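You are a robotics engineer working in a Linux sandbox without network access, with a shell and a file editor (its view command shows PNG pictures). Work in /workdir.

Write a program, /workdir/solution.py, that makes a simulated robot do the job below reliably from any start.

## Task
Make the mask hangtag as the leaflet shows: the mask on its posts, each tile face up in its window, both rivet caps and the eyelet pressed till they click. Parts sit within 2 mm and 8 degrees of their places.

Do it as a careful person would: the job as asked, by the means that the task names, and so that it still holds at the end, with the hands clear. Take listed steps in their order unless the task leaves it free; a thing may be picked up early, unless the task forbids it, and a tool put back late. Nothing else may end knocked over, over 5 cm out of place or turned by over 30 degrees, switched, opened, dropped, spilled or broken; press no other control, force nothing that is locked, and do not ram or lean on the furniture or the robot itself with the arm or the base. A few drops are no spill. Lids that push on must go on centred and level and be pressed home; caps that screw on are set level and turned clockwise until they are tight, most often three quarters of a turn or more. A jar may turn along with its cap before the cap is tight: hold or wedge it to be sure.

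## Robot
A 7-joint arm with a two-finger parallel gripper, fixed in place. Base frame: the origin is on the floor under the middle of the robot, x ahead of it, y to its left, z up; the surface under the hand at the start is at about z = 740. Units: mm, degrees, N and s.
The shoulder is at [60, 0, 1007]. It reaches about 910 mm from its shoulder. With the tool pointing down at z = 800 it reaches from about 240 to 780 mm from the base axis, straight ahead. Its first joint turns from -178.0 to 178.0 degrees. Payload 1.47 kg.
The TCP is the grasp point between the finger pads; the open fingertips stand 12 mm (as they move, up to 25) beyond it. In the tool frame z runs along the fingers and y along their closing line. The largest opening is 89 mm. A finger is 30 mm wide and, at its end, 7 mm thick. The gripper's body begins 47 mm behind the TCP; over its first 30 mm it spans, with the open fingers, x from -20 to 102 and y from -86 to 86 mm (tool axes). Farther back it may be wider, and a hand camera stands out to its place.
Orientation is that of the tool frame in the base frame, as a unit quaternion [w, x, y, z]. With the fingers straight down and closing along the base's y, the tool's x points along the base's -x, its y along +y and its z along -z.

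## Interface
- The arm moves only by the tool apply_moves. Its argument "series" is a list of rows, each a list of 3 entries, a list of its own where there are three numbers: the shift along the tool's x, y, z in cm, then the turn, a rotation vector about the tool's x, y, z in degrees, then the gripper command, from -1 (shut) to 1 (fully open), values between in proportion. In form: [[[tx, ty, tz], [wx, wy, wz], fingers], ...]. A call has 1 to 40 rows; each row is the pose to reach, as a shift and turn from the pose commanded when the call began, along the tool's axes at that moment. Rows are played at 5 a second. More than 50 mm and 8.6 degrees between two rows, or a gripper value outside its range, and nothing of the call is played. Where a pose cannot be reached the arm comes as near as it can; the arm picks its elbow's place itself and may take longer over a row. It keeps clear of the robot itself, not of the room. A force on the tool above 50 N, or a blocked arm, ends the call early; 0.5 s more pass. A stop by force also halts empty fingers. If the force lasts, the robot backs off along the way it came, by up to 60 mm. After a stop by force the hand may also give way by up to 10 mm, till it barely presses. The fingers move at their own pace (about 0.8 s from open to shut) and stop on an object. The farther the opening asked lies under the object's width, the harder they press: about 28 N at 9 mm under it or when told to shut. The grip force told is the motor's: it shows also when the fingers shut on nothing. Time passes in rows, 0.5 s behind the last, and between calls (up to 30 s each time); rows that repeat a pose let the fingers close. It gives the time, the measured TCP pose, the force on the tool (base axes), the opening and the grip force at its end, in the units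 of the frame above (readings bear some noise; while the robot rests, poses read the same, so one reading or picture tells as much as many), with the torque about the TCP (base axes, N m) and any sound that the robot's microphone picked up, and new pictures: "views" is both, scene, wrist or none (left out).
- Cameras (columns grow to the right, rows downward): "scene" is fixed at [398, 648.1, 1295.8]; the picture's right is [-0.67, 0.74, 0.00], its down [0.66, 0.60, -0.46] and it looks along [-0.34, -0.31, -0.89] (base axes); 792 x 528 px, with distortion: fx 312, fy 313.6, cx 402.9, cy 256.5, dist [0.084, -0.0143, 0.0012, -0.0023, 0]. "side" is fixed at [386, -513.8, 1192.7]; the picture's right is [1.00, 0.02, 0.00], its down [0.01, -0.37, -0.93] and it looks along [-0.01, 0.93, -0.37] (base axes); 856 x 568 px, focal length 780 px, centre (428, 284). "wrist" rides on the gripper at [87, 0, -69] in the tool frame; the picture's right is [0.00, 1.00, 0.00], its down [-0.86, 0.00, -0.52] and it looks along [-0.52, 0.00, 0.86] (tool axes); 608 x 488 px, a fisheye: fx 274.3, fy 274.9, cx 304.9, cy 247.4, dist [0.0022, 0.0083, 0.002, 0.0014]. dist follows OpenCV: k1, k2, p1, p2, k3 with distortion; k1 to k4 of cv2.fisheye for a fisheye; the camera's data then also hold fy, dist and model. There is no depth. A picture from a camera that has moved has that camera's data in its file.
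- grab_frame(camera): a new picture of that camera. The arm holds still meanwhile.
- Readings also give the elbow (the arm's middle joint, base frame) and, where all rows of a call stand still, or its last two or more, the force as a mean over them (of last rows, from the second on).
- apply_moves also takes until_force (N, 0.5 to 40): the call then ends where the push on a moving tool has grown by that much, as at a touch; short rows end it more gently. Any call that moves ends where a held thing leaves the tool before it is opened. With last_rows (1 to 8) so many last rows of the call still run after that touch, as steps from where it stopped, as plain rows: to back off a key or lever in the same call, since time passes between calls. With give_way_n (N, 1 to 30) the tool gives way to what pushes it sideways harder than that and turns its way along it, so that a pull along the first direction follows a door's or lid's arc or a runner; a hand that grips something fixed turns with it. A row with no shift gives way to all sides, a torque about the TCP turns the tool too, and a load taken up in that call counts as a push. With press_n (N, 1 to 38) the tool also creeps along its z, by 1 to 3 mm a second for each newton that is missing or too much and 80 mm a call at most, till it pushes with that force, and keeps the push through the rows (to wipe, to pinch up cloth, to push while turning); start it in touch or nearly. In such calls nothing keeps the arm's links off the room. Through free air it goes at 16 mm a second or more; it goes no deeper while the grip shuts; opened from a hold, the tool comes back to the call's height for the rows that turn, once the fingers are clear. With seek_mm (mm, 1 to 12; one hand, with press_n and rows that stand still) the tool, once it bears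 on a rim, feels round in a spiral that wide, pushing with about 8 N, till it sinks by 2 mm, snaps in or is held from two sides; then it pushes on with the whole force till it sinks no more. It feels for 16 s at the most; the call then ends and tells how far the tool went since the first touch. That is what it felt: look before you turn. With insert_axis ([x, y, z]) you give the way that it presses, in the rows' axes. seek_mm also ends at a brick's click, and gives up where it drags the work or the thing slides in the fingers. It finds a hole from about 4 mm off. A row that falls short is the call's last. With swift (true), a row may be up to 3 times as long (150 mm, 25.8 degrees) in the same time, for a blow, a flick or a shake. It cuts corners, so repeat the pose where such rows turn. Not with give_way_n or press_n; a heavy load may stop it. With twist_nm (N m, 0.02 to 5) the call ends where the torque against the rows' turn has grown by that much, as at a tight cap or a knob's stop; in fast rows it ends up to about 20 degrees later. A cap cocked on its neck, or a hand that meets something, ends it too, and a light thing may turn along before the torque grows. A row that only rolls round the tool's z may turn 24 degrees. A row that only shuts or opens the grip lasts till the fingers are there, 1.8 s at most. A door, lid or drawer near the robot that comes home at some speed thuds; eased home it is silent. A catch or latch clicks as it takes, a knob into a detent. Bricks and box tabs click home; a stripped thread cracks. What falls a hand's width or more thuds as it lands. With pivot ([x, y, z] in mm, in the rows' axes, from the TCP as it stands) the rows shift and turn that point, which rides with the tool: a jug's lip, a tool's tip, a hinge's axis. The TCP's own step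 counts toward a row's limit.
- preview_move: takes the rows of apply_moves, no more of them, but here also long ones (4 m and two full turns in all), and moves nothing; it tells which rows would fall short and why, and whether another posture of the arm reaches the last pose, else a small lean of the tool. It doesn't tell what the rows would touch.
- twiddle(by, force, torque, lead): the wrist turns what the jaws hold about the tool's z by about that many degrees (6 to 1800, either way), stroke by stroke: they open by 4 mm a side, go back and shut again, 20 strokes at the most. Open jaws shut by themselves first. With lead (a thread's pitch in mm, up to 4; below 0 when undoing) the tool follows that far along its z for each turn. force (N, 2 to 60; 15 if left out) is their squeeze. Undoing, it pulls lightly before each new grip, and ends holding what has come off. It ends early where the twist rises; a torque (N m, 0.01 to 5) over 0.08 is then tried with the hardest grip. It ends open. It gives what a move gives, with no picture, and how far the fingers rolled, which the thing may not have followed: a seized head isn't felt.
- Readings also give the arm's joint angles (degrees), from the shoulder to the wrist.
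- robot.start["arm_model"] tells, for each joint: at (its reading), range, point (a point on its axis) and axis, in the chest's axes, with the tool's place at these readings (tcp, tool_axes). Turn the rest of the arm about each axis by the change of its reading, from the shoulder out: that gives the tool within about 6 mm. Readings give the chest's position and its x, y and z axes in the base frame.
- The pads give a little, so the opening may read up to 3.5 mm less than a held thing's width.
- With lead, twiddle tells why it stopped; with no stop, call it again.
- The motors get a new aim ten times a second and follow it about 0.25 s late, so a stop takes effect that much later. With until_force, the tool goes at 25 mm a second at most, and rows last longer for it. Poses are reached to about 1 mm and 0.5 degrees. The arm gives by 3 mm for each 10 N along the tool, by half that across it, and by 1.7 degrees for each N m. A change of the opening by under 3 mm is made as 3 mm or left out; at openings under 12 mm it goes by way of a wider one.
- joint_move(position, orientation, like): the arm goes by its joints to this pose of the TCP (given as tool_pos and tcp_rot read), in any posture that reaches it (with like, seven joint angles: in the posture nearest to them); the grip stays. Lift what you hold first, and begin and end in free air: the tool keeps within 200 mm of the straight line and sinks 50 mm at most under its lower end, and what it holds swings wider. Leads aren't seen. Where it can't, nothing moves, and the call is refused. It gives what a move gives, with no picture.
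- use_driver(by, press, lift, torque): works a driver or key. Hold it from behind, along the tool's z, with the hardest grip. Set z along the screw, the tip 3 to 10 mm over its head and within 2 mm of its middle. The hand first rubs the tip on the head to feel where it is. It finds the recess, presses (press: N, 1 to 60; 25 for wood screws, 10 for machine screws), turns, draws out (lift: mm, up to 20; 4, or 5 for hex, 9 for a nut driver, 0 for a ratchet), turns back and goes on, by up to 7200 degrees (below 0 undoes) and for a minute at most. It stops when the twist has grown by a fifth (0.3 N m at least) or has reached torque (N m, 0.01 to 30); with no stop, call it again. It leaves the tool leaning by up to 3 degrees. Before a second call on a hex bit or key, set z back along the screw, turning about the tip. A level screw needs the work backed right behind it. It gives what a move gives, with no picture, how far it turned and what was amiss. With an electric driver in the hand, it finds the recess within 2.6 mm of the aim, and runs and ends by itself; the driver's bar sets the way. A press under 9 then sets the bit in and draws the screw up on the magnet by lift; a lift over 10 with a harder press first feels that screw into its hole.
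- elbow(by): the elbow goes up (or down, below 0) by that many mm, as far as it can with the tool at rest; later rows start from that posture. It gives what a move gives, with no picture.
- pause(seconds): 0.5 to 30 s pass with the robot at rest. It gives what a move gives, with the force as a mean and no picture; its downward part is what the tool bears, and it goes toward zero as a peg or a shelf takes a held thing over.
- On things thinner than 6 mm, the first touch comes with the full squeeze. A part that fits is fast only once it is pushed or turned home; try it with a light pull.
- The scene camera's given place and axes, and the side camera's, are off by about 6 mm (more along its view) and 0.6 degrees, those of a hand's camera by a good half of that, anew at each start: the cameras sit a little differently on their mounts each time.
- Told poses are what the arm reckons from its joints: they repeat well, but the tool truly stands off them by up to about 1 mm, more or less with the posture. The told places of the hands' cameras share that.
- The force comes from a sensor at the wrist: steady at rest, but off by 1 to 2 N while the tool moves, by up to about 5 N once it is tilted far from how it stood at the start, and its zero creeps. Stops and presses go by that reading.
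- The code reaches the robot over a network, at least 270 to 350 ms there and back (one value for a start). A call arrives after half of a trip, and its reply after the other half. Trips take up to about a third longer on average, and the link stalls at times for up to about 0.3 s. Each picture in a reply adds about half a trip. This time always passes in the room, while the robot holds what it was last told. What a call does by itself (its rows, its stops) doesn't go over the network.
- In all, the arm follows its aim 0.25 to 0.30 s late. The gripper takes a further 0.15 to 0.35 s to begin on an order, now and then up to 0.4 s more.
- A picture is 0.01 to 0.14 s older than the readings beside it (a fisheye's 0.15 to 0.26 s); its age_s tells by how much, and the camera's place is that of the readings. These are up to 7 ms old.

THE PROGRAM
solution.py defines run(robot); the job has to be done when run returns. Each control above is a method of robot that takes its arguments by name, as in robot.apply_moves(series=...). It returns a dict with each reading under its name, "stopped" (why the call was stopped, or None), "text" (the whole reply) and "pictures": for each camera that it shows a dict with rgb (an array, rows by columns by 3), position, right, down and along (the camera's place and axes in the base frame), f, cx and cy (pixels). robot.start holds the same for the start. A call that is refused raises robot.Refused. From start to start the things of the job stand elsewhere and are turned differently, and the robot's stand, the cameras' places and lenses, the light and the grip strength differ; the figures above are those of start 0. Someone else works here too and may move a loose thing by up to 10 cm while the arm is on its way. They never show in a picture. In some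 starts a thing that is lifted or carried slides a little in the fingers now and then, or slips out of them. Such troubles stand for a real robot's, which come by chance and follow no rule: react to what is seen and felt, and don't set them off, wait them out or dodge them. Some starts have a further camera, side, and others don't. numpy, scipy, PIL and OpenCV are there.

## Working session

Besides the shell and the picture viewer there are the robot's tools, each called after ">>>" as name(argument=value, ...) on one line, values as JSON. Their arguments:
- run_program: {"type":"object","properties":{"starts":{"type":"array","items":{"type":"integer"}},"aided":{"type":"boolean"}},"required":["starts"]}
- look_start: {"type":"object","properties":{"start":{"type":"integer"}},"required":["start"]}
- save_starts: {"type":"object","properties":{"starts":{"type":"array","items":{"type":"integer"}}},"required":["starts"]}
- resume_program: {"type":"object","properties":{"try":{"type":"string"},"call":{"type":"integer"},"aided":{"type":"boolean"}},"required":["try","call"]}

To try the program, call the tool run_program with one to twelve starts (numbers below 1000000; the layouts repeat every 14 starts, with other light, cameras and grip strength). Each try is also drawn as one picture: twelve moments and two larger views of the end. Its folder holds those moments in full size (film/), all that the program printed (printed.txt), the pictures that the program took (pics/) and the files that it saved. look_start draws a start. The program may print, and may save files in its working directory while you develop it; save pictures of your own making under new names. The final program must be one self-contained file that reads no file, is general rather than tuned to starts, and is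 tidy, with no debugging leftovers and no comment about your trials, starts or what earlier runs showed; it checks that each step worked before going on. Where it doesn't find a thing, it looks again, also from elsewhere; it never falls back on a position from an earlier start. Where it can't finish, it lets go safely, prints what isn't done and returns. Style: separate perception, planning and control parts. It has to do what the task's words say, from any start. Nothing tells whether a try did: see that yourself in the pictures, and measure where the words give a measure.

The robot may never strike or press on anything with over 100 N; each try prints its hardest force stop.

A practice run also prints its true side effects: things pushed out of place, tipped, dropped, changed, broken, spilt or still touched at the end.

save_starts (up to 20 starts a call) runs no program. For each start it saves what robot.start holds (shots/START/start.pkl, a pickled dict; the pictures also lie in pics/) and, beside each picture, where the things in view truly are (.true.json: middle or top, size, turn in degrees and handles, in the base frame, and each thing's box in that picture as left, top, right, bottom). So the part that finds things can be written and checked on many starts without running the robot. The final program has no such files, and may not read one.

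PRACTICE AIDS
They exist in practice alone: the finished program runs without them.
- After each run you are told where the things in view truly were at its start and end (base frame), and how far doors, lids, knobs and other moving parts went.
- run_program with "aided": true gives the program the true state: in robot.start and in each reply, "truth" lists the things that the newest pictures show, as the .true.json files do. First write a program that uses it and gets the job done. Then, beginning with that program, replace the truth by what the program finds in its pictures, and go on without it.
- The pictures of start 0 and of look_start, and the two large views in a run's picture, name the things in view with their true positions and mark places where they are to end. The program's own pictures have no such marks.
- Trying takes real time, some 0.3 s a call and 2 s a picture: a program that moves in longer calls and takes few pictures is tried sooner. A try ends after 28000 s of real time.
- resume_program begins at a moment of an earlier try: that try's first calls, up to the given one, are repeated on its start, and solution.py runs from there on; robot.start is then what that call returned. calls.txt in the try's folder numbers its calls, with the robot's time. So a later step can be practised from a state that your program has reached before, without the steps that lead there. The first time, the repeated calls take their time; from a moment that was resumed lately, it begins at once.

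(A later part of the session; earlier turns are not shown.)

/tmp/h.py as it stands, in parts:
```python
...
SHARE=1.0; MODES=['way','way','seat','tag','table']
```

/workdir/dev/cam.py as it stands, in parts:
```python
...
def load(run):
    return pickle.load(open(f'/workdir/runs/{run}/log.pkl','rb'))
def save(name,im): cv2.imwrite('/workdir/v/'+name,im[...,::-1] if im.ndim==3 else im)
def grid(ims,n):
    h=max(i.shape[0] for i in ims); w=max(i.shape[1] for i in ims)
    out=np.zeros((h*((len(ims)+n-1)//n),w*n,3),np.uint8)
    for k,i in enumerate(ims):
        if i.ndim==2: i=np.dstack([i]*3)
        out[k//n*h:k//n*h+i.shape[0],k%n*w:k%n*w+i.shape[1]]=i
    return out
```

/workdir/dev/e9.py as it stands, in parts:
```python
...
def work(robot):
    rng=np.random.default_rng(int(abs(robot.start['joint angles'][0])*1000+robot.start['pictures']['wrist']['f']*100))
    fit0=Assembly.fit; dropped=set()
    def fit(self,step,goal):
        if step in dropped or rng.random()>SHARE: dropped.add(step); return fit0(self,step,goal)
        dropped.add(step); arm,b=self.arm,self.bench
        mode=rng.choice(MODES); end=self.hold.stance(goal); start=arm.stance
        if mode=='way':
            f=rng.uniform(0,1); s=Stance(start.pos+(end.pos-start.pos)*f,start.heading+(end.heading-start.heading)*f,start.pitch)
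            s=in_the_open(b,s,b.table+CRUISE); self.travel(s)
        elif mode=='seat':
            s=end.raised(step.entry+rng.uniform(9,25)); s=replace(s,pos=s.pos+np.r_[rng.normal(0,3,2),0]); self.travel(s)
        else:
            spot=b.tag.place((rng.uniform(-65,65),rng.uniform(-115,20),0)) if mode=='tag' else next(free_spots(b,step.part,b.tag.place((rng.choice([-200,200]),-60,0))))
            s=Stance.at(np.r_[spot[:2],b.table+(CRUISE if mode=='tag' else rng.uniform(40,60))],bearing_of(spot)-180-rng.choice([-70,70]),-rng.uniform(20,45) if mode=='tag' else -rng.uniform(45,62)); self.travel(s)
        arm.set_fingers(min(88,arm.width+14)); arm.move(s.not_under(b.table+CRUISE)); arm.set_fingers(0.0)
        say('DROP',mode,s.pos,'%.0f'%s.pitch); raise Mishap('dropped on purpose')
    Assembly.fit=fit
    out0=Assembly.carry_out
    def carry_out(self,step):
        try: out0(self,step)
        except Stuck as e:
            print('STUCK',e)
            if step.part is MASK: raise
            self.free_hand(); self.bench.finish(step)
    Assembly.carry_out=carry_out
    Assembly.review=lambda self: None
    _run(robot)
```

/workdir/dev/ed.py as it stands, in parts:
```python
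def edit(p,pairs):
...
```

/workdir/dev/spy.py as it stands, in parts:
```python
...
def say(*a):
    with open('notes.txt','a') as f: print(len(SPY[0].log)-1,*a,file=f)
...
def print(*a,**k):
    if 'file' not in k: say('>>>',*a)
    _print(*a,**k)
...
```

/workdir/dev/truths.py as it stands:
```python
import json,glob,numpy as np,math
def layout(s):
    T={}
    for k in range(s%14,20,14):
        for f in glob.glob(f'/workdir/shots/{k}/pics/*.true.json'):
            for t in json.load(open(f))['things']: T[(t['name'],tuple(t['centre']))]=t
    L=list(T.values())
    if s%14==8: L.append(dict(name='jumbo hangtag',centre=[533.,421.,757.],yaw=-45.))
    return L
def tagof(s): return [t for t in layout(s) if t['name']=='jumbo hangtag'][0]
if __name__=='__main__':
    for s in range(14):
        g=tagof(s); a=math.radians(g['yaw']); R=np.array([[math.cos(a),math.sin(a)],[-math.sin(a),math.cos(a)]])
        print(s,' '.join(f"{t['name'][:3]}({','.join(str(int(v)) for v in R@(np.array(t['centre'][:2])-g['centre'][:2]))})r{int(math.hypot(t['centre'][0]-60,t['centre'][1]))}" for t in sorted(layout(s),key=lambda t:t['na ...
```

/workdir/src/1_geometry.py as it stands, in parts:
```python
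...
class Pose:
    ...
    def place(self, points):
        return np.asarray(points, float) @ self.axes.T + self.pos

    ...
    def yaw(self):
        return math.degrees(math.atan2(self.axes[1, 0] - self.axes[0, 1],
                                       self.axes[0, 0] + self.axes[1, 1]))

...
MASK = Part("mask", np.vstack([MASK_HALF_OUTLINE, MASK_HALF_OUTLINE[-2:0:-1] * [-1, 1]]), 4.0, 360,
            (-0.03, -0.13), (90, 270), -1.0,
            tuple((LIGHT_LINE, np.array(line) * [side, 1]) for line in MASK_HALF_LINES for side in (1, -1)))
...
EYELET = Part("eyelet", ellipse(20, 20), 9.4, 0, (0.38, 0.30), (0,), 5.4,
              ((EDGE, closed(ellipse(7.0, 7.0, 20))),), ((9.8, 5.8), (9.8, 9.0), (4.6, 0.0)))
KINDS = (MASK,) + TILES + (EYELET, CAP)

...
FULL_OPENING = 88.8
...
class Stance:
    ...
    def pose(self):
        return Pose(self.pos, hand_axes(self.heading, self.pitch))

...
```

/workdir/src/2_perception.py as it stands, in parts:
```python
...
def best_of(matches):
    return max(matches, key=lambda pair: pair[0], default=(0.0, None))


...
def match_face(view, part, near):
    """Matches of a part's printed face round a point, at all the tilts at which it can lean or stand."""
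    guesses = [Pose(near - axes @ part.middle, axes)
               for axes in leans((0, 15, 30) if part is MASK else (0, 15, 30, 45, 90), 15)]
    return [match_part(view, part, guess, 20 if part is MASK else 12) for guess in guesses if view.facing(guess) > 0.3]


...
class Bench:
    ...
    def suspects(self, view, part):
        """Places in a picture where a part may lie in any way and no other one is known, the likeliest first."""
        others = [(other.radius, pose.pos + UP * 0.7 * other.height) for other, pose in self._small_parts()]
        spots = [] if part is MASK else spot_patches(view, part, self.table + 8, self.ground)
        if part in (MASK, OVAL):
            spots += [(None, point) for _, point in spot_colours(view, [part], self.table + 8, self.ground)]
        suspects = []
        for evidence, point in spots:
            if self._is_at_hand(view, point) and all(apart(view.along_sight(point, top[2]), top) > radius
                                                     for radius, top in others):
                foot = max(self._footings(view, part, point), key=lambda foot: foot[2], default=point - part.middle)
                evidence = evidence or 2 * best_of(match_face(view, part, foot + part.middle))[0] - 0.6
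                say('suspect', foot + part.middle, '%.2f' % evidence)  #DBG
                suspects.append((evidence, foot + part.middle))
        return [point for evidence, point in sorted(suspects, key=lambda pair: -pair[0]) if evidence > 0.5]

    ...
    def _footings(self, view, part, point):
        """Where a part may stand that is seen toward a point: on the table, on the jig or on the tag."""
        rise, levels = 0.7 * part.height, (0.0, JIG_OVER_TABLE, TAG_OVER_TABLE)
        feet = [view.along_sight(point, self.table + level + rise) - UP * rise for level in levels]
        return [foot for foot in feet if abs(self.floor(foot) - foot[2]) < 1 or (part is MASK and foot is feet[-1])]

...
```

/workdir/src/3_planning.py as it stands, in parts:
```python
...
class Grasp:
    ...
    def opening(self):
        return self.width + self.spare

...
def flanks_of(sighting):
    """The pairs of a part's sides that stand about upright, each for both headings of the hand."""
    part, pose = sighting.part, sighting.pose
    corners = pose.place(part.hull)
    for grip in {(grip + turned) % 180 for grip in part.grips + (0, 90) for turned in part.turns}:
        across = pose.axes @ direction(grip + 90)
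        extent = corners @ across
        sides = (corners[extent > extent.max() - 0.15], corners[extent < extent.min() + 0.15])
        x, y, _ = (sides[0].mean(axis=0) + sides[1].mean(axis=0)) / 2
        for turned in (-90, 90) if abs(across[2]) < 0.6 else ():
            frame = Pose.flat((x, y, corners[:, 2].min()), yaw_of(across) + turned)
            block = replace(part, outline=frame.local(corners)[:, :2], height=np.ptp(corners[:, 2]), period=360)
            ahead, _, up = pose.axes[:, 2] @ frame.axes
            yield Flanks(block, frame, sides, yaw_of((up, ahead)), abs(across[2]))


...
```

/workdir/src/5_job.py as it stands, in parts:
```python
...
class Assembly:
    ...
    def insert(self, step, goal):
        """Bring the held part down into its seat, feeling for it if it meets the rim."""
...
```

```bash
cd /workdir; for s in 56 58; do echo == $s; grep -v -E "suspect|^[0-9]+ (square|round|oval|oblong|arched|triangular|rivet|eyelet|mask) " runs/018_start$s/notes.txt | cut -c1-190 | awk '!/ search /||n++<4'; done; echo; grep -E "DROP|study|true \[|turnover|>>>|plan|touched|stopped|=====" runs/018_start57/notes.txt | grep -v " w [0-9]" | cut -c1-175 | head -120
```

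```text
== 56
5 tag [392.8 349.7 755.2] mount [ 2.1 -0.3 -5.1]
17 ===== mask
17 plan seat cost 0.3 grip 270 pitch 0 tip -1.0 spare 14.0 rolls 21 4 [283.9 508.4 755. ] [349.  334.7 755.2]
25 DROP seat [349.1 337.7 798. ] 0
25 >>> mask: dropped on purpose
28 seated? mask [-2.5 -2.   3.6] yaw -0.3 tilt 14.7 188 0.49
29 seated? mask [-2.   1.4  9.7] yaw -0.5 tilt 21.7 375 0.98
30 seated? mask [-3.6  2.  -0.7] yaw 6.6 tilt 6.1 99 0.26
31 seated? mask [-2.4  1.9  5.2] yaw -0.1 tilt 7.5 153 0.40
32 search [318.6 301.6 860.4]
36 study mask [348.3 337.  767. ] tilt 21 count 1433 share 0.94 merit 974
36   true [348.0, 338.0, 766.0] tilt 22 yaw -46.0 | seen yaw -46
36 turnover cost 2.7 tilt 21 take 0 put 0 aside 0 tip 0.8 width 77.7 spare 14.0 rolls -84 -75 [348.2 336.9 755.8] [202.7 386.8 757.4]
36 >>> Stopped: 1.0653704420281653 is not a number from -1 to 1
39 >>> Not done: mask, upper rivet cap, lower rivet cap, round tile, oval tile, square tile, triangular tile, arched tile, oblong tile, eyelet
== 58
5 tag [427.4 384.7 755. ] mount [ 3.2  2.6 -5.2]
17 ===== mask
17 plan seat cost 0.3 grip 270 pitch 0 tip -1.0 spare 14.0 rolls 15 3 [322.8 546.4 755.2] [383.8 369.3 755. ]
25 DROP tag [343.2 358.8 806.2] -30
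25 >>> mask: dropped on purpose
30 search [314.  322.1 860.2]
34 study mask [333.5 372.6 756.9] tilt 17 count 1502 share 0.98 merit 1043
34   true [334.0, 373.0, 756.0] tilt 17 yaw 32.0 | seen yaw 32
34 turnover cost 2.3 tilt 17 take 0 put 0 aside 0 tip 11.7 width 51.3 spare 14.0 rolls -69 -75 [336.7 367.2 744.1] [184.6 501.6 774.4]
46 search [174.  456.4 860.2]
47 search [232.1 506.9 860.2]
49 search [146.4 528.3 860.2]
98 >>> STUCK the mask was not found
98 >>> Stopped: the mask was not found
99 >>> Not done: mask, upper rivet cap, lower rivet cap, round tile, oval tile, square tile, triangular tile, arched tile, oblong tile, eyelet

17 ===== mask
17 plan seat cost 0.3 grip 270 pitch 0 tip -1.0 spare 14.0 rolls 24 15 [245.8 623.5 755.7] [312.  441.4 755. ]
25 DROP way [304.1 462.3 806.2] 0
25 >>> mask: dropped on purpose
38 study mask [302.9 462.3 759.2] tilt 2 count 1509 share 0.99 merit 1050
38   true [304.0, 462.0, 758.0] tilt 2 yaw -45.0 | seen yaw -46
38 plan seat cost 0.3 grip 270 pitch 0 tip -1.0 spare 14.0 rolls 18 15 [302.9 462.3 757.2] [312.9 441.4 755.6]
41 >>> mask: something lies in the fingers' way
47 plan shift cost 6.3 grip 270 pitch 0 tip 0.5 spare 14.0 rolls 18 -11 [302.8 462.5 756.7] [151.3 451.  740.6]
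55 plan seat cost 0.3 grip 270 pitch 0 tip 0.4 spare 14.0 rolls -11 15 [151.3 451.  740.6] [312.6 441.4 755.4]
67 ===== upper rivet cap
67 plan seat cost 0.1 grip 150 pitch 0 tip 2.0 spare 14.0 rolls 74 -75 [386.3 316.8 740.3] [333.  461.3 759.6]
75 DROP table [137.8 549.7 781.1] -52
75 >>> upper rivet cap: dropped on purpose
85 study rivet cap [149.8 553.2 746.6] tilt 88 count 183 share 0.83 merit 117
85   true [151.0, 553.0, 746.0] tilt 90 yaw -73.0 | seen yaw 3
85 turnover cost 6.5 tilt 88 take 0 put -60 aside -10 tip 0.8 width 12.2 spare 14.0 rolls -115 -76 [151.5 553.7 740.3] [150.4 572.8 766.3]
104 study rivet cap [141.5 575.4 745.7] tilt 1 count 183 share 0.95 merit 125
104   true [142.0, 576.0, 745.0] tilt 0 yaw -125.0 | seen yaw 2
104 plan seat cost 0.1 grip 180 pitch 0 tip 2.0 spare 14.0 rolls 79 -75 [141.5 575.4 740.7] [333.  461.3 759.6]
118 ===== lower rivet cap
118 plan shift cost 12.7 grip 285 pitch -14 tip 1.5 spare 14.0 rolls -32 -22 [285.7 715.9 740.2] [152.  648.9 740.7]
127 plan seat cost 0.1 grip 195 pitch 0 tip 2.0 spare 14.0 rolls 66 -73 [152.  648.9 740.7] [288.3 418.3 759.5]
136 DROP way [167.2 622.5 806.2] 0
136 >>> lower rivet cap: dropped on purpose
145 study rivet cap [166.9 622.9 746.1] tilt 1 count 189 share 0.98 merit 131
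145   true [168.0, 623.0, 745.0] tilt 0 yaw 13.0 | seen yaw 14
145 plan seat cost 5.3 grip 330 pitch -6 tip 2.0 spare 14.0 rolls -82 -72 [166.9 622.9 741.1] [288.3 418.3 759.5]
158 ===== round tile
158 plan seat cost 0.0 grip 150 pitch 0 tip 5.5 spare 14.0 rolls 71 68 [432.1 330.  740.1] [420.1 470.8 752.3]
168 DROP way [431.6 332.1 806.2] 0
168 >>> round tile: dropped on purpose
177 study round tile [444.1 349.1 746. ] tilt 0 count 497 share 0.97 merit 343
177   true [445.0, 349.0, 745.0] tilt 0 yaw -121.0 | seen yaw -3
177 plan seat cost 0.0 grip 150 pitch 0 tip 5.5 spare 14.0 rolls 74 68 [444.1 349.1 740.5] [420.1 470.8 752.3]
191 ===== oval tile
191 plan seat cost 4.0 grip 270 pitch 0 tip 5.5 spare 14.0 rolls -87 9 [536.7 374.9 740.2] [380.2 431.9 752.2]
199 DROP seat [380.6 429.5 805.1] 0
199 >>> oval tile: dropped on purpose
210 study oval tile [380.8 431.4 759.2] tilt 14 count 386 share 0.75 merit 232
210   true [382.0, 431.0, 759.0] tilt 13 yaw -46.0 | seen yaw -48
210 turnover cost 2.4 tilt 14 take 0 put 0 aside 0 tip 4.3 width 27.8 spare 14.0 rolls 10 -75 [380.8 431.4 751.5] [433.2 364.5 769.5]
226 study oval tile [432.7 363.9 745.6] tilt 0 count 388 share 0.76 merit 234
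226   true [434.0, 364.0, 745.0] tilt 0 yaw 28.0 | seen yaw 28
226 plan seat cost 0.0 grip 180 pitch 0 tip 5.5 spare 14.0 rolls 16 -80 [432.7 363.9 740.1] [381.  432.3 751.7]
237 ===== square tile
237 plan seat cost 0.0 grip 180 pitch 0 tip 5.5 spare 14.0 rolls 57 8 [527.  286.6 740.3] [400.9 451.8 752.1]
243     ['stopped in row 7: the held thing left the tool; the commanded pose is now the measured one'] 0.0
243 >>> square tile: it slipped
250 study square tile [510.7 321.9 746.1] tilt 0 count 454 share 0.89 merit 300
250   true [512.0, 322.0, 745.0] tilt 0 yaw -106.0 | seen yaw -16
250 plan seat cost 0.0 grip 180 pitch 0 tip 5.5 spare 14.0 rolls 51 8 [510.7 321.9 740.6] [400.9 451.8 752.1]
259     ['the tool went since the first touch: [-1.1, -2.2, 0.1]', 'stopped in row 2: it sank and bears again, or is held from two sides; the commanded pose is now the measure
263 ===== triangular tile
263 plan seat cost 0.0 grip 120 pitch 0 tip 5.5 spare 14.0 rolls 73 -79 [336.6 202.5 740.3] [320.6 372.4 751.9]
268     ['stopped in row 17: the held thing left the tool; the commanded pose is now the measured one'] 0.0
268 >>> triangular tile: it slipped
275 study triangular tile [402.4 241.1 745.6] tilt 0 count 425 share 0.86 merit 276
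275   true [404.0, 243.0, 745.0] tilt 0 yaw -9.0 | seen yaw -10
275 plan seat cost 0.0 grip 240 pitch 0 tip 5.5 spare 14.0 rolls -15 -79 [402.4 241.1 740.1] [320.6 372.4 751.9]
288 ===== arched tile
288 plan seat cost 0.3 grip 270 pitch 0 tip 5.5 spare 14.0 rolls 61 9 [262.1 515.9 740.2] [341.1 391.2 751.9]
296 DROP seat [339.8 390.8 798.6] 0
296 >>> arched tile: dropped on purpose
307 study arched tile [339.9 388.8 759.1] tilt 15 count 395 share 0.83 merit 252
307   true [341.0, 389.0, 759.0] tilt 15 yaw -46.0 | seen yaw -47
307 turnover cost 1.8 tilt 15 take 0 put 0 aside 0 tip 4.3 width 24.1 spare 14.0 rolls 11 -75 [335.7 384.8 751.5] [395.3 313.9 769.6]
323 study arched tile [391.9 318.7 745.9] tilt 0 count 424 share 0.89 merit 281
323   true [393.0, 319.0, 745.0] tilt 0 yaw 29.0 | seen yaw 28
323 plan seat cost 0.3 grip 270 pitch 0 tip 5.5 spare 14.0 rolls -74 9 [391.9 318.7 740.4] [341.7 391.5 751.5]
331     ['the tool went since the first touch: [-0.8, -2.2, -2.9]', 'stopped in row 2: it sank and bears again, or is held from two sides; the commanded pose is now the measur
335 ===== oblong tile
335 plan seat cost 0.1 grip 270 pitch 0 tip 5.5 spare 14.0 rolls -89 9 [213.8 345.6 740.1] [361.4 410.9 751.4]
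343 DROP way [280.4 374.3 806.2] 0
343 >>> oblong tile: dropped on purpose
350 study oblong tile [280.7 375.4 762.8] tilt 0 count 428 share 0.82 merit 272
350   true [281.0, 375.0, 762.0] tilt 0 yaw -166.0 | seen yaw 13
350 plan seat cost 2.4 grip 180 pitch 0 tip 5.5 spare 14.0 rolls 46 -80 [280.7 375.4 757.3] [361.4 410.9 751.4]
361     ['the tool went since the first touch: [0.2, -1.7, -2.5]', 'stopped in row 2: it sank and bears again, or is held from two sides; the commanded pose is now the measure
367 ===== eyelet
367 plan seat cost 0.5 grip 180 pitch 0 tip 5.4 spare 14.0 rolls 76 -79 [184.7 534.  740. ] [420.  518.4 751. ]
375 DROP tag [349.4 445.6 806.2] -22
375 >>> eyelet: dropped on purpose
384 study eyelet [345.6 453.4 761.9] tilt 45 count 161 share 0.64 merit 85
384   true [347.0, 453.0, 762.0] tilt 47 yaw -100.0 | seen yaw -54
384 turnover cost 8.2 tilt 45 take 0 put -45 aside -10 tip 5.3 width 19.8 spare 9.0 rolls 74 -75 [347.5 453.3 755.3] [243.6 501.1 771.7]
393     ['stopped in row 6: the held thing left the tool; the commanded pose is now the measured one'] 0.0
393 >>> eyelet: it slipped
400 study eyelet [255.9 502.3 745.3] tilt 180 count 258 share 0.85 merit 166
400   true [257.0, 502.0, 745.0] tilt 180 yaw 60.0 | seen yaw -58
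400 turnover cost 65.9 tilt 180 take 0 put -60 aside -10 tip 0.8 width 19.6 spare 14.0 rolls 12 76 [255.9 502.3 740.9] [208.6 493.  771. ]
416 study eyelet [229.9 491.3 745.4] tilt 179 count 252 share 0.83 merit 160
416   true [231.0, 491.0, 745.0] tilt 180 yaw 10.0 | seen yaw 138
416 turnover cost 65.6 tilt 179 take 0 put -60 aside -10 tip 0.8 width 19.6 spare 14.0 rolls -75 76 [229.9 491.3 741. ] [180.3 492.5 771.1]
432 study eyelet [201.3 492.1 745.4] tilt 179 count 270 share 0.89 merit 178
432   true [202.0, 492.0, 745.0] tilt 180 yaw -136.0 | seen yaw -47
432 turnover cost 65.6 tilt 179 take 0 put -60 aside -10 tip 0.8 width 19.6 spare 14.0 rolls 46 -76 [201.3 492.  740.9] [206.5 513.9 770.9]
451 study eyelet [186.9 525.  745.2] tilt 179 count 260 share 0.86 merit 168
451   true [188.0, 525.0, 745.0] tilt 180 yaw -13.0 | seen yaw -130
451 turnover cost 65.8 tilt 179 take 0 put -60 aside -10 tip 0.8 width 19.6 spare 14.0 rolls 37 -76 [186.9 525.  740.8] [178.9 543.1 771. ]
470 study eyelet [158.1 552.7 745.3] tilt 180 count 277 share 0.91 merit 185
470   true [159.0, 553.0, 745.0] tilt 180 yaw 110.0 | seen yaw 90
470 turnover cost 65.9 tilt 180 take 0 put -60 aside -10 tip 0.8 width 19.6 spare 14.0 rolls 76 -76 [158.  552.7 740.9] [151.1 572.3 771. ]
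489 study eyelet [131.1 581.3 745.4] tilt 179 count 270 share 0.89 merit 178
489   true [132.0, 582.0, 745.0] tilt 180 yaw -97.0 | seen yaw 71
489 turnover cost 65.5 tilt 179 take 0 put -60 aside -10 tip 0.8 width 19.6 spare 14.0 rolls -24 -76 [131.1 581.3 740.9] [123.2 601.5 770.9]
507 study eyelet [100.9 610.4 744.9] tilt 179 count 273 share 0.90 merit 181
507   true [102.0, 611.0, 745.0] tilt 180 yaw -45.0 | seen yaw -45
507 turnover cost 65.6 tilt 179 take 0 put -60 aside -10 tip 0.8 width 19.6 spare 14.0 rolls 52 -76 [100.9 610.4 740.5] [137.2 586.9 771.1]
526 study eyelet [115.6 594.8 745.4] tilt 179 count 263 share 0.87 merit 171
526 turnover cost 65.7 tilt 179 take 0 put -60 aside -10 tip 0.8 width 19.6 spare 14.0 rolls -88 -76 [115.6 594.8 741. ] [137.  558.6 771.1]
542 study eyelet [116.9 565.9 745. ] tilt 180 count 265 share 0.87 merit 173
542   true [118.0, 566.0, 745.0] tilt 180 yaw 60.0 | seen yaw -168
542 turnover cost 65.9 tilt 180 take 0 put -60 aside -10 tip 0.8 width 19.6 spare 14.0 rolls 3 -76 [116.9 565.9 740.6] [136.8 530.2 771. ]
558 study eyelet [114.1 538.2 745.2] tilt 179 count 264 share 0.87 merit 172
558   true [115.0, 538.0, 745.0] tilt 180 yaw 142.0 | seen yaw -156
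558 turnover cost 65.3 tilt 179 take 0 put -60 aside -10 tip 0.8 width 19.6 spare 14.0 rolls -89 -76 [114.1 538.2 740.7] [150.5 515.6 771.1]
574 study eyelet [128.5 523.  745.1] tilt 179 count 247 share 0.81 merit 155
574   true [130.0, 523.0, 745.0] tilt 180 yaw 121.0 | seen yaw -161
574 turnover cost 65.4 tilt 179 take 0 put -60 aside -10 tip 0.8 width 19.6 spare 14.0 rolls -41 -76 [128.5 523.1 740.7] [164.4 501.  771.1]
```

```bash
cd /workdir && grep -E "^(3[4-9]|4[0-9]|5[0-2]) " runs/018_start58/notes.txt | cut -c1-150 | head -50; python3 - <<'E'
import pickle,numpy as np
np.set_printoptions(precision=1,suppress=True,linewidth=200)
L=pickle.load(open('runs/018_start57/log.pkl','rb'))
for k in range(384,397):
    l=L[k]; print(k,l['time_s'],len(l['kw'].get('series',[])),l['tool_pos'],l['width'],l['wrist_force'],(l.get('stopped') or '')[:60],[ (t['centre'],t['tilt']) for t in l.get('truth',[]) if t['name']=='eyelet'] if l['pictures'] else '')
E
ls runs/018_start58/pics | head -30 | tr '\n' ' '
```

```text
34 study mask [333.5 372.6 756.9] tilt 17 count 1502 share 0.98 merit 1043
34   true [334.0, 373.0, 756.0] tilt 17 yaw 32.0 | seen yaw 32
34 turnover cost 2.3 tilt 17 take 0 put 0 aside 0 tip 11.7 width 51.3 spare 14.0 rolls -69 -75 [336.7 367.2 744.1] [184.6 501.6 774.4]
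46 search [174.  456.4 860.2]
46 suspect [180.2 507.1 757. ] 0.37
47 search [232.1 506.9 860.2]
47 suspect [176.5 504.4 757. ] 0.39
47 suspect [ 98.7 379.2 757. ] -0.31
49 search [146.4 528.3 860.2]
49 suspect [183.  502.3 757. ] 0.27
49 suspect [150.8 331.5 757. ] -0.29
50 search [231.1 570.2 860.2]
50 suspect [191.1 513.5 757. ] 0.11
51 search [111.2 449.7 860.2]
51 suspect [179.1 504.3 757. ] 0.22
51 suspect [114.6 365.8 757. ] -0.30
52 search [358.7 443.3 860.2]
52 suspect [332.2 350.5 757. ] -0.12
52 suspect [411.9 428.3 757. ] -0.22
384 1182.5 14 [344.6, 455.3, 816.4] 88.8 [-0.4, -0.3, 1.1]  [([347.0, 453.0, 762.0], 47)]
385 1192.2 5 [344.9, 455.0, 860.3] 28.4 [-0.6, -0.4, 0.9]  
386 1193.8 0 [344.7, 455.1, 860.1] 28.4 [-0.8, -0.2, 1.1]  
387 1198.6 20 [353.0, 452.2, 840.2] 28.4 [-0.1, -0.2, 1.3]  
388 1201.6 11 [357.5, 450.3, 830.9] 28.4 [-0.5, -0.1, 1.4]  [([347.0, 453.0, 762.0], 47)]
389 1203.4 4 [356.7, 449.8, 801.2] 28.4 [-0.4, -0.3, 1.1]  
390 1206.0 9 [357.0, 450.2, 786.0] 28.4 [-0.4, -0.2, 0.8]  
391 1208.3 5 [357.0, 450.2, 786.1] 20.1 [-0.3, -0.4, 1.0]  
392 1213.1 20 [269.4, 489.8, 805.5] 19.5 [-0.6, -0.3, 0.7]  
393 1214.9 16 [244.2, 500.8, 806.0] 0.0 [-0.2, 0.2, 1.4] stopped in row 6: the held thing left the tool; the commande [([257.0, 502.0, 745.0], 180)]
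394 1216.9 5 [244.3, 500.7, 806.0] 7.9 [-0.4, 0.1, 1.3]  
395 1218.3 3 [245.0, 501.2, 822.7] 7.9 [-0.8, -0.1, 1.1]  
396 1221.7 13 [227.7, 456.5, 860.1] 88.8 [-0.3, -0.2, 1.3]  [([257.0, 502.0, 745.0], 180)]
000_scene.json 000_scene.png 000_side.json 000_side.png 000_wrist.json 000_wrist.png 001_wrist.json 001_wrist.png 002_wrist.json 002_wrist.png 004_wrist.json 004_wrist.png 012_wrist.json 012_wrist.png 013_wrist.json 013_wrist.png 015_wrist.json 015_wrist.png 016_wrist.json 016_wrist.png 018_wrist.json 018_wrist.png 019_wrist.json 019_wrist.png 023_wrist.json 023_wrist.png 025_wrist.json 025_wrist.png 030_wrist.json 030_wrist.png 
```

```bash
cd /workdir && cat > /tmp/ed3.py <<'E'
import sys; sys.path.insert(0,'dev')
from ed import edit
edit('src/3_planning.py',[
('''        return self.width + self.spare''','''        return min(FULL_OPENING, self.width + self.spare)'''),
('''    part, pose = sighting.part, sighting.pose
    corners = pose.place(part.hull)
''','''    pose = sighting.pose
    part = EYELET_SHANK if sighting.part is EYELET and pose.tilt > 150 else sighting.part
    corners = pose.place(part.hull)
'''),
])
edit('src/1_geometry.py',[
('''KINDS = (MASK''','''EYELET_SHANK = replace(EYELET, rings=((4.6, 0.0), (4.6, 5.8)))
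KINDS = (MASK'''),
])
edit('src/2_perception.py',[
(('''                foot = max(self._footings(view, part, point), key''','''        return [point for evidence'''),
'''                middles = [foot + part.middle for foot in reversed(self._footings(view, part, point))] or [point]
                suspects.append(best_of((evidence or 2 * best_of(match_face(view, part, middle))[0] - 0.6, middle)
                                        for middle in middles))
                say('suspect', suspects[-1][1], '%.2f' % suspects[-1][0])  #DBG
'''),
])
edit('dev/e9.py',[
('dropped=set()','dropped=[]'),
("if step in dropped or rng.random()>SHARE: dropped.add(step); return fit0(self,step,goal)","if dropped.count(step)>=TIMES.get(step.name,TIMES.get('',0)): return fit0(self,step,goal)"),
('dropped.add(step); arm,b','dropped.append(step); arm,b'),
('''        try: out0(self,step)''','''        if step.name not in TIMES and '' not in TIMES: return self.bench.done.append(step)
        try: out0(self,step)'''),
])
E
python3 /tmp/ed3.py && cat > /tmp/x.py <<'E'
ATTEMPTS=30; TIMES={'mask':3,'eyelet':4}; MODES=['way','seat','tag','table']
E
cat dev/e9.py /tmp/x.py > /tmp/h.py && ./build.sh dev /tmp/h.py; cat > dev/rec.sh <<'E'
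#!/bin/bash
for d in /workdir/runs/$1_start*; do echo "== $d"; grep -E "DROP|study|true \[|turnover|>>>|plan shift|touched|stopped in" $d/notes.txt | grep -v -E " w [0-9]|on purpose|it sank" | sed -E 's/ count .* merit/ m/; s/ width .* rolls/ r/; s/\[[-0-9. ]*\] \[[-0-9. ]*\]$//; s/; the commanded.*//; s/  true \[[-0-9., ]*\]/ TRUE/; s/ yaw.*//' | cut -c1-110 | tr '\n' ';' | sed -E 's/;([0-9]+ DROP)/\n\1/g; s/;[0-9]+ /; /g'; echo; done
E
chmod +x dev/rec.sh
```

```text
1884 solution.py
```

>>> run_program(starts=[56,58,59,60], aided=true)

```text
start 56: the program ran to its end; ended at 571 s after 133 calls; force stops 0; side effects: none; picture: runs/019_start56/film.png
truly, at the start (base frame, mm): chipboard mask middle [283.0, 509.0, 756.0], turned -45.0 degrees; round tile middle [500.0, 92.0, 745.0], turned 174.0 degrees; square tile middle [433.0, 79.0, 745.0], turned 79.0 degrees; oval tile middle [539.0, 231.0, 745.0], turned 63.0 degrees; oblong tile middle [481.0, 213.0, 745.0], turned 136.0 degrees; arched tile middle [592.0, 131.0, 745.0], turned 61.0 degrees; triangular tile middle [396.0, 187.0, 745.0], turned 113.0 degrees; rivet cap middle [472.0, 259.0, 745.0], turned -121.0 degrees; rivet cap middle [171.0, 306.0, 745.0], turned 133.0 degrees; eyelet middle [162.0, 531.0, 745.0], turned 36.0 degrees; jumbo hangtag middle [392.0, 350.0, 757.0], turned -45.0 degrees
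truly, at the end (base frame, mm): chipboard mask middle [350.0, 335.0, 767.0], turned -45.0 degrees; round tile middle [500.0, 92.0, 745.0], turned 174.0 degrees; square tile middle [433.0, 79.0, 745.0], turned 79.0 degrees; oval tile middle [539.0, 231.0, 745.0], turned 63.0 degrees; oblong tile middle [481.0, 213.0, 745.0], turned 136.0 degrees; arched tile middle [592.0, 131.0, 745.0], turned 61.0 degrees; triangular tile middle [396.0, 187.0, 745.0], turned 113.0 degrees; rivet cap middle [472.0, 259.0, 745.0], turned -121.0 degrees; rivet cap middle [171.0, 306.0, 745.0], turned 133.0 degrees; eyelet middle [162.0, 531.0, 745.0], turned 36.0 degrees; green ring middle [806.0, 14.0, 749.0], turned -45.0 degrees; blue ring middle [742.0, -49.0, 749.0], turned -45.0 degrees; spacer middle [675.0, -102.0, 744.0], turned -45.0 degrees; red ring middle [870.0, -49.0, 749.0], turned -45.0 degrees; screw handle middle [813.0, -120.0, 767.0], turned -45.0 degrees; spacer middle [721.0, -148.0, 744.0], turned -45.0 degrees
mask: it slipped
mask: it slipped
mask: dropped on purpose
mask: dropped on purpose
STUCK the mask was not found
Stopped: the mask was not found
Not done: mask, upper rivet cap, lower rivet cap, round tile, oval tile, square tile, triangular tile, arched tile, oblong tile, eyelet

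start 58: the program ran to its end; ended at 2478 s after 519 calls; force stops 0; side effects: none; picture: runs/019_start58/film.png
truly, at the start (base frame, mm): chipboard mask middle [323.0, 546.0, 756.0], turned -41.0 degrees; round tile middle [543.0, 295.0, 745.0], turned 61.0 degrees; square tile middle [478.0, 99.0, 745.0], turned 126.0 degrees; oval tile middle [450.0, 226.0, 745.0], turned -54.0 degrees; oblong tile middle [619.0, 123.0, 745.0], turned -129.0 degrees; arched tile middle [701.0, 101.0, 745.0], turned 15.0 degrees; triangular tile middle [488.0, 284.0, 745.0], turned -112.0 degrees; rivet cap middle [400.0, 583.0, 745.0], turned -180.0 degrees; rivet cap middle [251.0, 624.0, 745.0], turned -12.0 degrees; eyelet middle [225.0, 430.0, 745.0], turned 149.0 degrees; jumbo hangtag middle [428.0, 386.0, 757.0], turned -45.0 degrees
truly, at the end (base frame, mm): chipboard mask middle [317.0, 372.0, 753.0], turned 34.0 degrees; round tile middle [543.0, 295.0, 745.0], turned 61.0 degrees; square tile middle [478.0, 99.0, 745.0], turned 126.0 degrees; oval tile middle [450.0, 226.0, 745.0], turned -54.0 degrees; oblong tile middle [619.0, 123.0, 745.0], turned -129.0 degrees; arched tile middle [701.0, 101.0, 745.0], turned 15.0 degrees; triangular tile middle [488.0, 284.0, 745.0], turned -112.0 degrees; rivet cap middle [400.0, 583.0, 745.0], turned -180.0 degrees; rivet cap middle [251.0, 624.0, 745.0], turned -12.0 degrees; eyelet middle [225.0, 430.0, 745.0], turned 149.0 degrees; jumbo hangtag middle [428.0, 386.0, 757.0], turned -45.0 degrees; hangtag leaflet middle [574.0, 644.0, 873.0], turned -56.0 degrees
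mask: dropped on purpose
mask: dropped on purpose
mask: the fingers closed to 0 mm, not to 51 mm
mask: dropped on purpose
mask: there is no way to take it where it lies
mask: there is no way to take it where it lies
mask: there is no way to take it where it lies
mask: there is no way to take it where it lies
mask: there is no way to take it where it lies
mask: there is no way to take it where it lies
mask: there is no way to take it where it lies
mask: there is no way to take it where it lies
mask: there is no way to take it where it lies
mask: there is no way to take it where it lies
mask: there is no way to take it where it lies
mask: there is no way to take it where it lies
mask: there is no way to take it where it lies
mask: there is no way to take it where it lies
mask: there is no way to take it where it lies
mask: there is no way to take it where it lies
mask: there is no way to take it where it lies
mask: there is no way to take it where it lies
mask: there is no way to take it where it lies
mask: there is no way to take it where it lies
mask: there is no way to take it where it lies
mask: there is no way to take it where it lies
mask: there is no way to take it where it lies
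mask: there is no way to take it where it lies
mask: there is no way to take it where it lies
STUCK the mask could not be fitted
Stopped: the mask could not be fitted
Not done: mask, upper rivet cap, lower rivet cap, round tile, oval tile, square tile, triangular tile, arched tile, oblong tile, eyelet

start 59: the program ran to its end; ended at 634 s after 159 calls; force stops 0; side effects: none; picture: runs/019_start59/film.png
truly, at the start (base frame, mm): chipboard mask middle [389.0, 615.0, 756.0], turned -45.0 degrees; round tile middle [556.0, 369.0, 745.0], turned 79.0 degrees; square tile middle [586.0, 339.0, 745.0], turned -82.0 degrees; oval tile middle [506.0, 284.0, 745.0], turned -144.0 degrees; oblong tile middle [763.0, 303.0, 745.0], turned 75.0 degrees; arched tile middle [637.0, 196.0, 745.0], turned 8.0 degrees; triangular tile middle [659.0, 252.0, 745.0], turned 58.0 degrees; rivet cap middle [300.0, 759.0, 745.0], turned 166.0 degrees; rivet cap middle [183.0, 514.0, 745.0], turned -92.0 degrees; eyelet middle [270.0, 672.0, 745.0], turned -51.0 degrees; jumbo hangtag middle [498.0, 456.0, 757.0], turned -45.0 degrees
truly, at the end (base frame, mm): chipboard mask middle [454.0, 440.0, 757.0], turned -45.0 degrees; round tile middle [556.0, 369.0, 745.0], turned 79.0 degrees; square tile middle [586.0, 339.0, 745.0], turned -82.0 degrees; oval tile middle [506.0, 284.0, 745.0], turned -144.0 degrees; oblong tile middle [763.0, 303.0, 745.0], turned 75.0 degrees; arched tile middle [637.0, 196.0, 745.0], turned 8.0 degrees; triangular tile middle [659.0, 252.0, 745.0], turned 58.0 degrees; rivet cap middle [300.0, 759.0, 745.0], turned 166.0 degrees; rivet cap middle [183.0, 514.0, 745.0], turned -92.0 degrees; eyelet middle [561.0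, 519.0, 755.0], turned 88.0 degrees; jumbo hangtag middle [498.0, 456.0, 757.0], turned -45.0 degrees; hangtag leaflet middle [745.0, 615.0, 873.0], turned -37.0 degrees
mask: dropped on purpose
mask: dropped on purpose
mask: dropped on purpose
eyelet: dropped on purpose
The hangtag is complete.

start 60: the program ran to its end; ended at 388 s after 85 calls; force stops 0; side effects: none; picture: runs/019_start60/film.png
truly, at the start (base frame, mm): chipboard mask middle [330.0, 473.0, 756.0], turned -44.0 degrees; round tile middle [256.0, 339.0, 745.0], turned 74.0 degrees; square tile middle [559.0, 29.0, 745.0], turned -178.0 degrees; oval tile middle [550.0, 262.0, 745.0], turned -138.0 degrees; oblong tile middle [676.0, 46.0, 745.0], turned 40.0 degrees; arched tile middle [480.0, 195.0, 745.0], turned 142.0 degrees; triangular tile middle [576.0, 81.0, 745.0], turned 82.0 degrees; rivet cap middle [206.0, 286.0, 745.0], turned -103.0 degrees; rivet cap middle [260.0, 396.0, 745.0], turned 147.0 degrees; eyelet middle [349.0, 407.0, 745.0], turned 97.0 degrees; jumbo hangtag middle [428.0, 315.0, 757.0], turned -45.0 degrees; hangtag leaflet middle [549.0, 519.0, 873.0], turned -47.0 degrees
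truly, at the end (base frame, mm): chipboard mask middle [352.0, 408.0, 751.0], turned -44.0 degrees; round tile middle [256.0, 339.0, 745.0], turned 74.0 degrees; square tile middle [559.0, 29.0, 745.0], turned -178.0 degrees; oval tile middle [550.0, 262.0, 745.0], turned -138.0 degrees; oblong tile middle [676.0, 46.0, 745.0], turned 40.0 degrees; arched tile middle [480.0, 195.0, 745.0], turned 142.0 degrees; triangular tile middle [576.0, 81.0, 745.0], turned 82.0 degrees; rivet cap middle [206.0, 286.0, 745.0], turned -103.0 degrees; rivet cap middle [260.0, 396.0, 745.0], turned 147.0 degrees; eyelet middle [351.0, 410.0, 745.0], turned 96.0 degrees; spacer middle [711.0, -138.0, 744.0], turned -45.0 degrees; blue ring middle [778.0, -85.0, 749.0], turned -45.0 degrees; spacer middle [757.0, -184.0, 744.0], turned -45.0 degrees; green ring middle [841.0, -21.0, 749.0], turned -45.0 degrees; screw handle middle [849.0, -156.0, 767.0], turned -45.0 degrees; spacer middle [803.0, -230.0, 744.0], turned -45.0 degrees
mask: dropped on purpose
STUCK the mask was not found
Stopped: the mask was not found
Not done: mask, upper rivet cap, lower rivet cap, round tile, oval tile, square tile, triangular tile, arched tile, oblong tile, eyelet
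```

```bash
cd /workdir; dev/rec.sh 019
```

```text
== /workdir/runs/019_start56
22     ['stopped in row 5: the held thing left the tool; >>> mask: it slipped; >>> mask: it slipped; study mask [282.9 507.3 756.7] tilt 0 m 1013;  TRUE tilt 0
40 DROP way [340.1 358.  806.4] 0; study mask [339.6 356.6 759. ] tilt 2 m 1009;  TRUE tilt 2
63 DROP seat [350.6 335.8 802. ] 0; >>> STUCK the mask was not found; >>> Stopped: the mask was not found; >>> Not done: mask, upper rivet cap, lower rivet cap, round tile, oval tile, square tile, triangular tile,;
== /workdir/runs/019_start58
25 DROP tag [343.6 340.9 806.2] -27; study mask [336.3 352.  761.7] tilt 16 m 1042;  TRUE tilt 16; turnover cost 2.3 tilt 16 take 0 put 0 aside 0 tip 6.5 r -68 -75 ; study mask [180.2 504.2 742.6] tilt 0 m 1044;  TRUE tilt 0
60 DROP table [179.8 561.2 786.2] -56; study mask [152.5 576.8 742.4] tilt 0 m 1048;  TRUE tilt 0; >>> mask: the fingers closed to 0 mm, not to 51 mm; study mask [156.9 585.6 742.6] tilt 0 m 1047;  TRUE tilt 0
91 DROP tag [325.2 361.5 806.2] -25; study mask [317.  371.4 753.6] tilt 17 m 1044;  TRUE tilt 17; >>> mask: there is no way to take it where it lies; study mask [317.2 371.4 753.8] tilt 17 m 1036;  TRUE tilt 17; >>> mask: there is no way to take it where it lies; study mask [317.1 371.4 753.6] tilt 17 m 1036;  TRUE tilt 17; >>> mask: there is no way to take it where it lies; study mask [317.1 371.4 753.7] tilt 17 m 1041;  TRUE tilt 17; >>> mask: there is no way to take it where it lies; study mask [317.1 371.3 753.6] tilt 17 m 1038;  TRUE tilt 17; >>> mask: there is no way to take it where it lies; study mask [317.2 371.2 753.7] tilt 17 m 1040;  TRUE tilt 17; >>> mask: there is no way to take it where it lies; study mask [317.1 371.4 753.6] tilt 17 m 1035;  TRUE tilt 17; >>>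 mask: there is no way to take it where it lies; study mask [317.1 371.3 753.6] tilt 17 m 1039;  TRUE tilt 17; >>> mask: there is no way to take it where it lies; study mask [317.1 371.3 753.7] tilt 17 m 1038;  TRUE tilt 17; >>> mask: there is no way to take it where it lies; study mask [317.  371.2 753.6] tilt 17 m 1034;  TRUE tilt 17; >>> mask: there is no way to take it where it lies; study mask [317.1 371.4 753.7] tilt 17 m 1041;  TRUE tilt 17; >>> mask: there is no way to take it where it lies; study mask [317.3 371.3 753.6] tilt 17 m 1044;  TRUE tilt 17; >>> mask: there is no way to take it where it lies; study mask [317.1 371.4 753.7] tilt 17 m 1031;  TRUE tilt 17; >>> mask: there is no way to take it where it lies; study mask [317.2 371.4 753.7] tilt 17 m 1045;  TRUE tilt 17; >>> mask: there is no way to take it where it lies; study mask [317.2 371.3 753.7] tilt 17 m 1040;  TRUE tilt 17; >>> mask: there is no way to take it where it lies; study mask [317.2 371.3 753.6] tilt 17 m 1043;  TRUE tilt 17; >>> mask: there is no way to take it where it lies; study mask [317.1 371.3 753.6] tilt 17 m 1040;  TRUE tilt 17; >>> mask: there is no way to take it where it lies; study mask [317.1 371.3 753.5] tilt 17 m 1041;  TRUE tilt 17; >>> mask: there is no way to take it where it lies; study mask [317.1 371.3 753.6] tilt 17 m 1028;  TRUE tilt 17; >>> mask: there is no way to take it where it lies; study mask [317.2 371.2 753.7] tilt 17 m 1043;  TRUE tilt 17; >>> mask: there is no way to take it where it lies; study mask [317.2 371.4 753.6] tilt 17 m 1034;  TRUE tilt 17; >>> mask: there is no way to take it where it lies; study mask [317.1 371.3 753.6] tilt 17 m 1031;  TRUE tilt 17; >>> mask: there is no way to take it where it lies; study mask [317.1 371.4 753.6] tilt 17 m 1037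;  TRUE tilt 17; >>> mask: there is no way to take it where it lies; study mask [317.1 371.3 753.6] tilt 17 m 1033;  TRUE tilt 17; >>> mask: there is no way to take it where it lies; study mask [317.1 371.2 753.7] tilt 17 m 1043;  TRUE tilt 17; >>> mask: there is no way to take it where it lies; >>> STUCK the mask could not be fitted; >>> Stopped: the mask could not be fitted; >>> Not done: mask, upper rivet cap, lower rivet cap, round tile, oval tile, square tile, triangular tile,;
== /workdir/runs/019_start59
24 DROP tag [478.4 380.9 806. ] -35; study mask [500.4 377.4 756.8] tilt 7 m 913;  TRUE tilt 7; turnover cost 0.9 tilt 7 take 0 put 0 aside 0 tip 5.1 r 77 -75 ; study mask [532.8 211.8 742. ] tilt 0 m 952;  TRUE tilt 0
58 DROP seat [454.8 443.9 812.4] 0; study mask [453.  443.6 765.7] tilt 20 m 879;  TRUE tilt 21; turnover cost 2.0 tilt 20 take 0 put -25 aside -8 tip 0.8 r -85 -74 ; study mask [310.2 494.1 741.9] tilt 0 m 908;  TRUE tilt 0
95 DROP seat [455.1 444.1 802.1] 0; study mask [453.2 444.8 765.8] tilt 21 m 851;  TRUE tilt 21; turnover cost 2.2 tilt 21 take 0 put -25 aside -8 tip 0.8 r -85 -74 ; study mask [311.3 493.7 741.9] tilt 0 m 943;  TRUE tilt 0
148 DROP seat [558.1 525.4 808.8] -6; >>> The hangtag is complete.;
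== /workdir/runs/019_start60
23 DROP way [350.5 406.7 806.3] 0; >>> STUCK the mask was not found; >>> Stopped: the mask was not found; >>> Not done: mask, upper rivet cap, lower rivet cap, round tile, oval tile, square tile, triangular tile, ;
```

```bash
cd /workdir && for s in 56 60; do grep -E "search|suspect|seated" runs/019_start$s/notes.txt | tail -n +$([ $s = 56 ] && echo 8 || echo 1) | head -22 | cut -c1-90 | tr '\n' ';'; echo; echo; done; python3 - <<'E'
import sys; sys.path.insert(0,'dev')
from lib import *
ims=[]
for r,k0 in (('019_start56',64),('019_start60',24),('019_start58',92)):
    L=load(r); ks=[k for k in range(k0,len(L)) if L[k]['pictures']]
    ks=ks[4:6] if '56' in r else ks[:2]
    for k in ks:
        ims.append(np.clip(L[k]['pictures']['wrist']['rgb'][:440,60:550]*1.2,0,255).astype(np.uint8)); print(r,k,[(t['centre'],t['tilt']) for t in L[k]['truth'] if 'mask' in t['name']])
save('m1.png',grid(ims,3))
E
cat dev/cam.py | grep -A4 -E "def (save|grid)"
```

```text
49 search [310.8 320.9 860.4];49 suspect [338.9 357.4 757.2] 0.93;49 suspect [361.7 266.3 757.2] -0.29;49 suspect [475.5 378.2 757.2] -0.22;49 suspect [424.3 321.3 757.2] -0.26;66 seated? mask [0.5 1.2 9.6] yaw 0.5 tilt 5.5 291 0.76;67 seated? mask [ 0.3  1.9 10. ] yaw 0.3 tilt 6.7 280 0.73;68 seated? mask [1.6 0.7 4.4] yaw 1.6 tilt 12.3 157 0.41;69 seated? mask [ 0.3  1.6 10.2] yaw 0.3 tilt 6.0 378 0.99;70 search [319.9 300.1 860.4];70 suspect [346.1 333.7 757.2] 0.25;70 suspect [387.8 400.1 757.2] -0.27;70 suspect [363.1 265.4 757.2] -0.26;70 suspect [452.3 354.6 757.2] -0.26;71 search [394.6 318.8 860.4];71 suspect [350.7 335.8 757.2] 0.46;71 suspect [417.1 426.8 757.2] -0.28;71 suspect [453.1 354.8 757.2] -0.27;73 search [327.8 376.7 860.4];73 suspect [348.8 339.1 757.2] 0.12;73 suspect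 [477.8 386.5 757.2] -0.21;73 suspect [415.2 424.4 757.2] -0.26;

26 search [323.1 368.1 860.3];26 suspect [478.8 310.4 757.1] -0.26;26 suspect [512.9 352.1 757.1] -0.19;27 search [395.7 393.7 860.3];27 suspect [449.4 390.6 757.1] -0.27;29 search [323.8 445.1 860.3];29 suspect [417.  356.8 757.1] -0.24;29 suspect [449.2 387.2 757.1] -0.30;29 suspect [335.4 292.3 757.1] -0.04;30 search [359.1 372.7 860.3];31 search [231.6 499.7 860.3];31 suspect [428.8 521.  742.3] -0.27;32 search [239.2 252.2 860.3];32 suspect [406.8 238.9 757.1] -0.23;32 suspect [336.6 299.6 757.1] -0.09;33 search [486.7 245.6 860.3];33 suspect [396.7 228.2 757.1] -0.26;33 suspect [449.9 389.4 757.1] -0.30;33 suspect [419.5 359.1 757.1] -0.19;33 suspect [518.2 425.5 757.1] -0.22;36 search [111.6 379.2 860.3];39 search [366.7 125.2 860.3];

019_start56 70 [([350.0, 335.0, 767.0], 6)]
019_start56 71 [([350.0, 335.0, 767.0], 6)]
019_start60 26 [([352.0, 408.0, 751.0], 0)]
019_start60 27 [([352.0, 408.0, 751.0], 0)]
019_start58 94 [([317.0, 372.0, 753.0], 17)]
019_start58 95 [([317.0, 372.0, 753.0], 17)]
def save(name,im): cv2.imwrite('/workdir/v/'+name,im[...,::-1] if im.ndim==3 else im)
def grid(ims,n):
    h=max(i.shape[0] for i in ims); w=max(i.shape[1] for i in ims)
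    out=np.zeros((h*((len(ims)+n-1)//n),w*n,3),np.uint8)
    for k,i in enumerate(ims):
        if i.ndim==2: i=np.dstack([i]*3)
```

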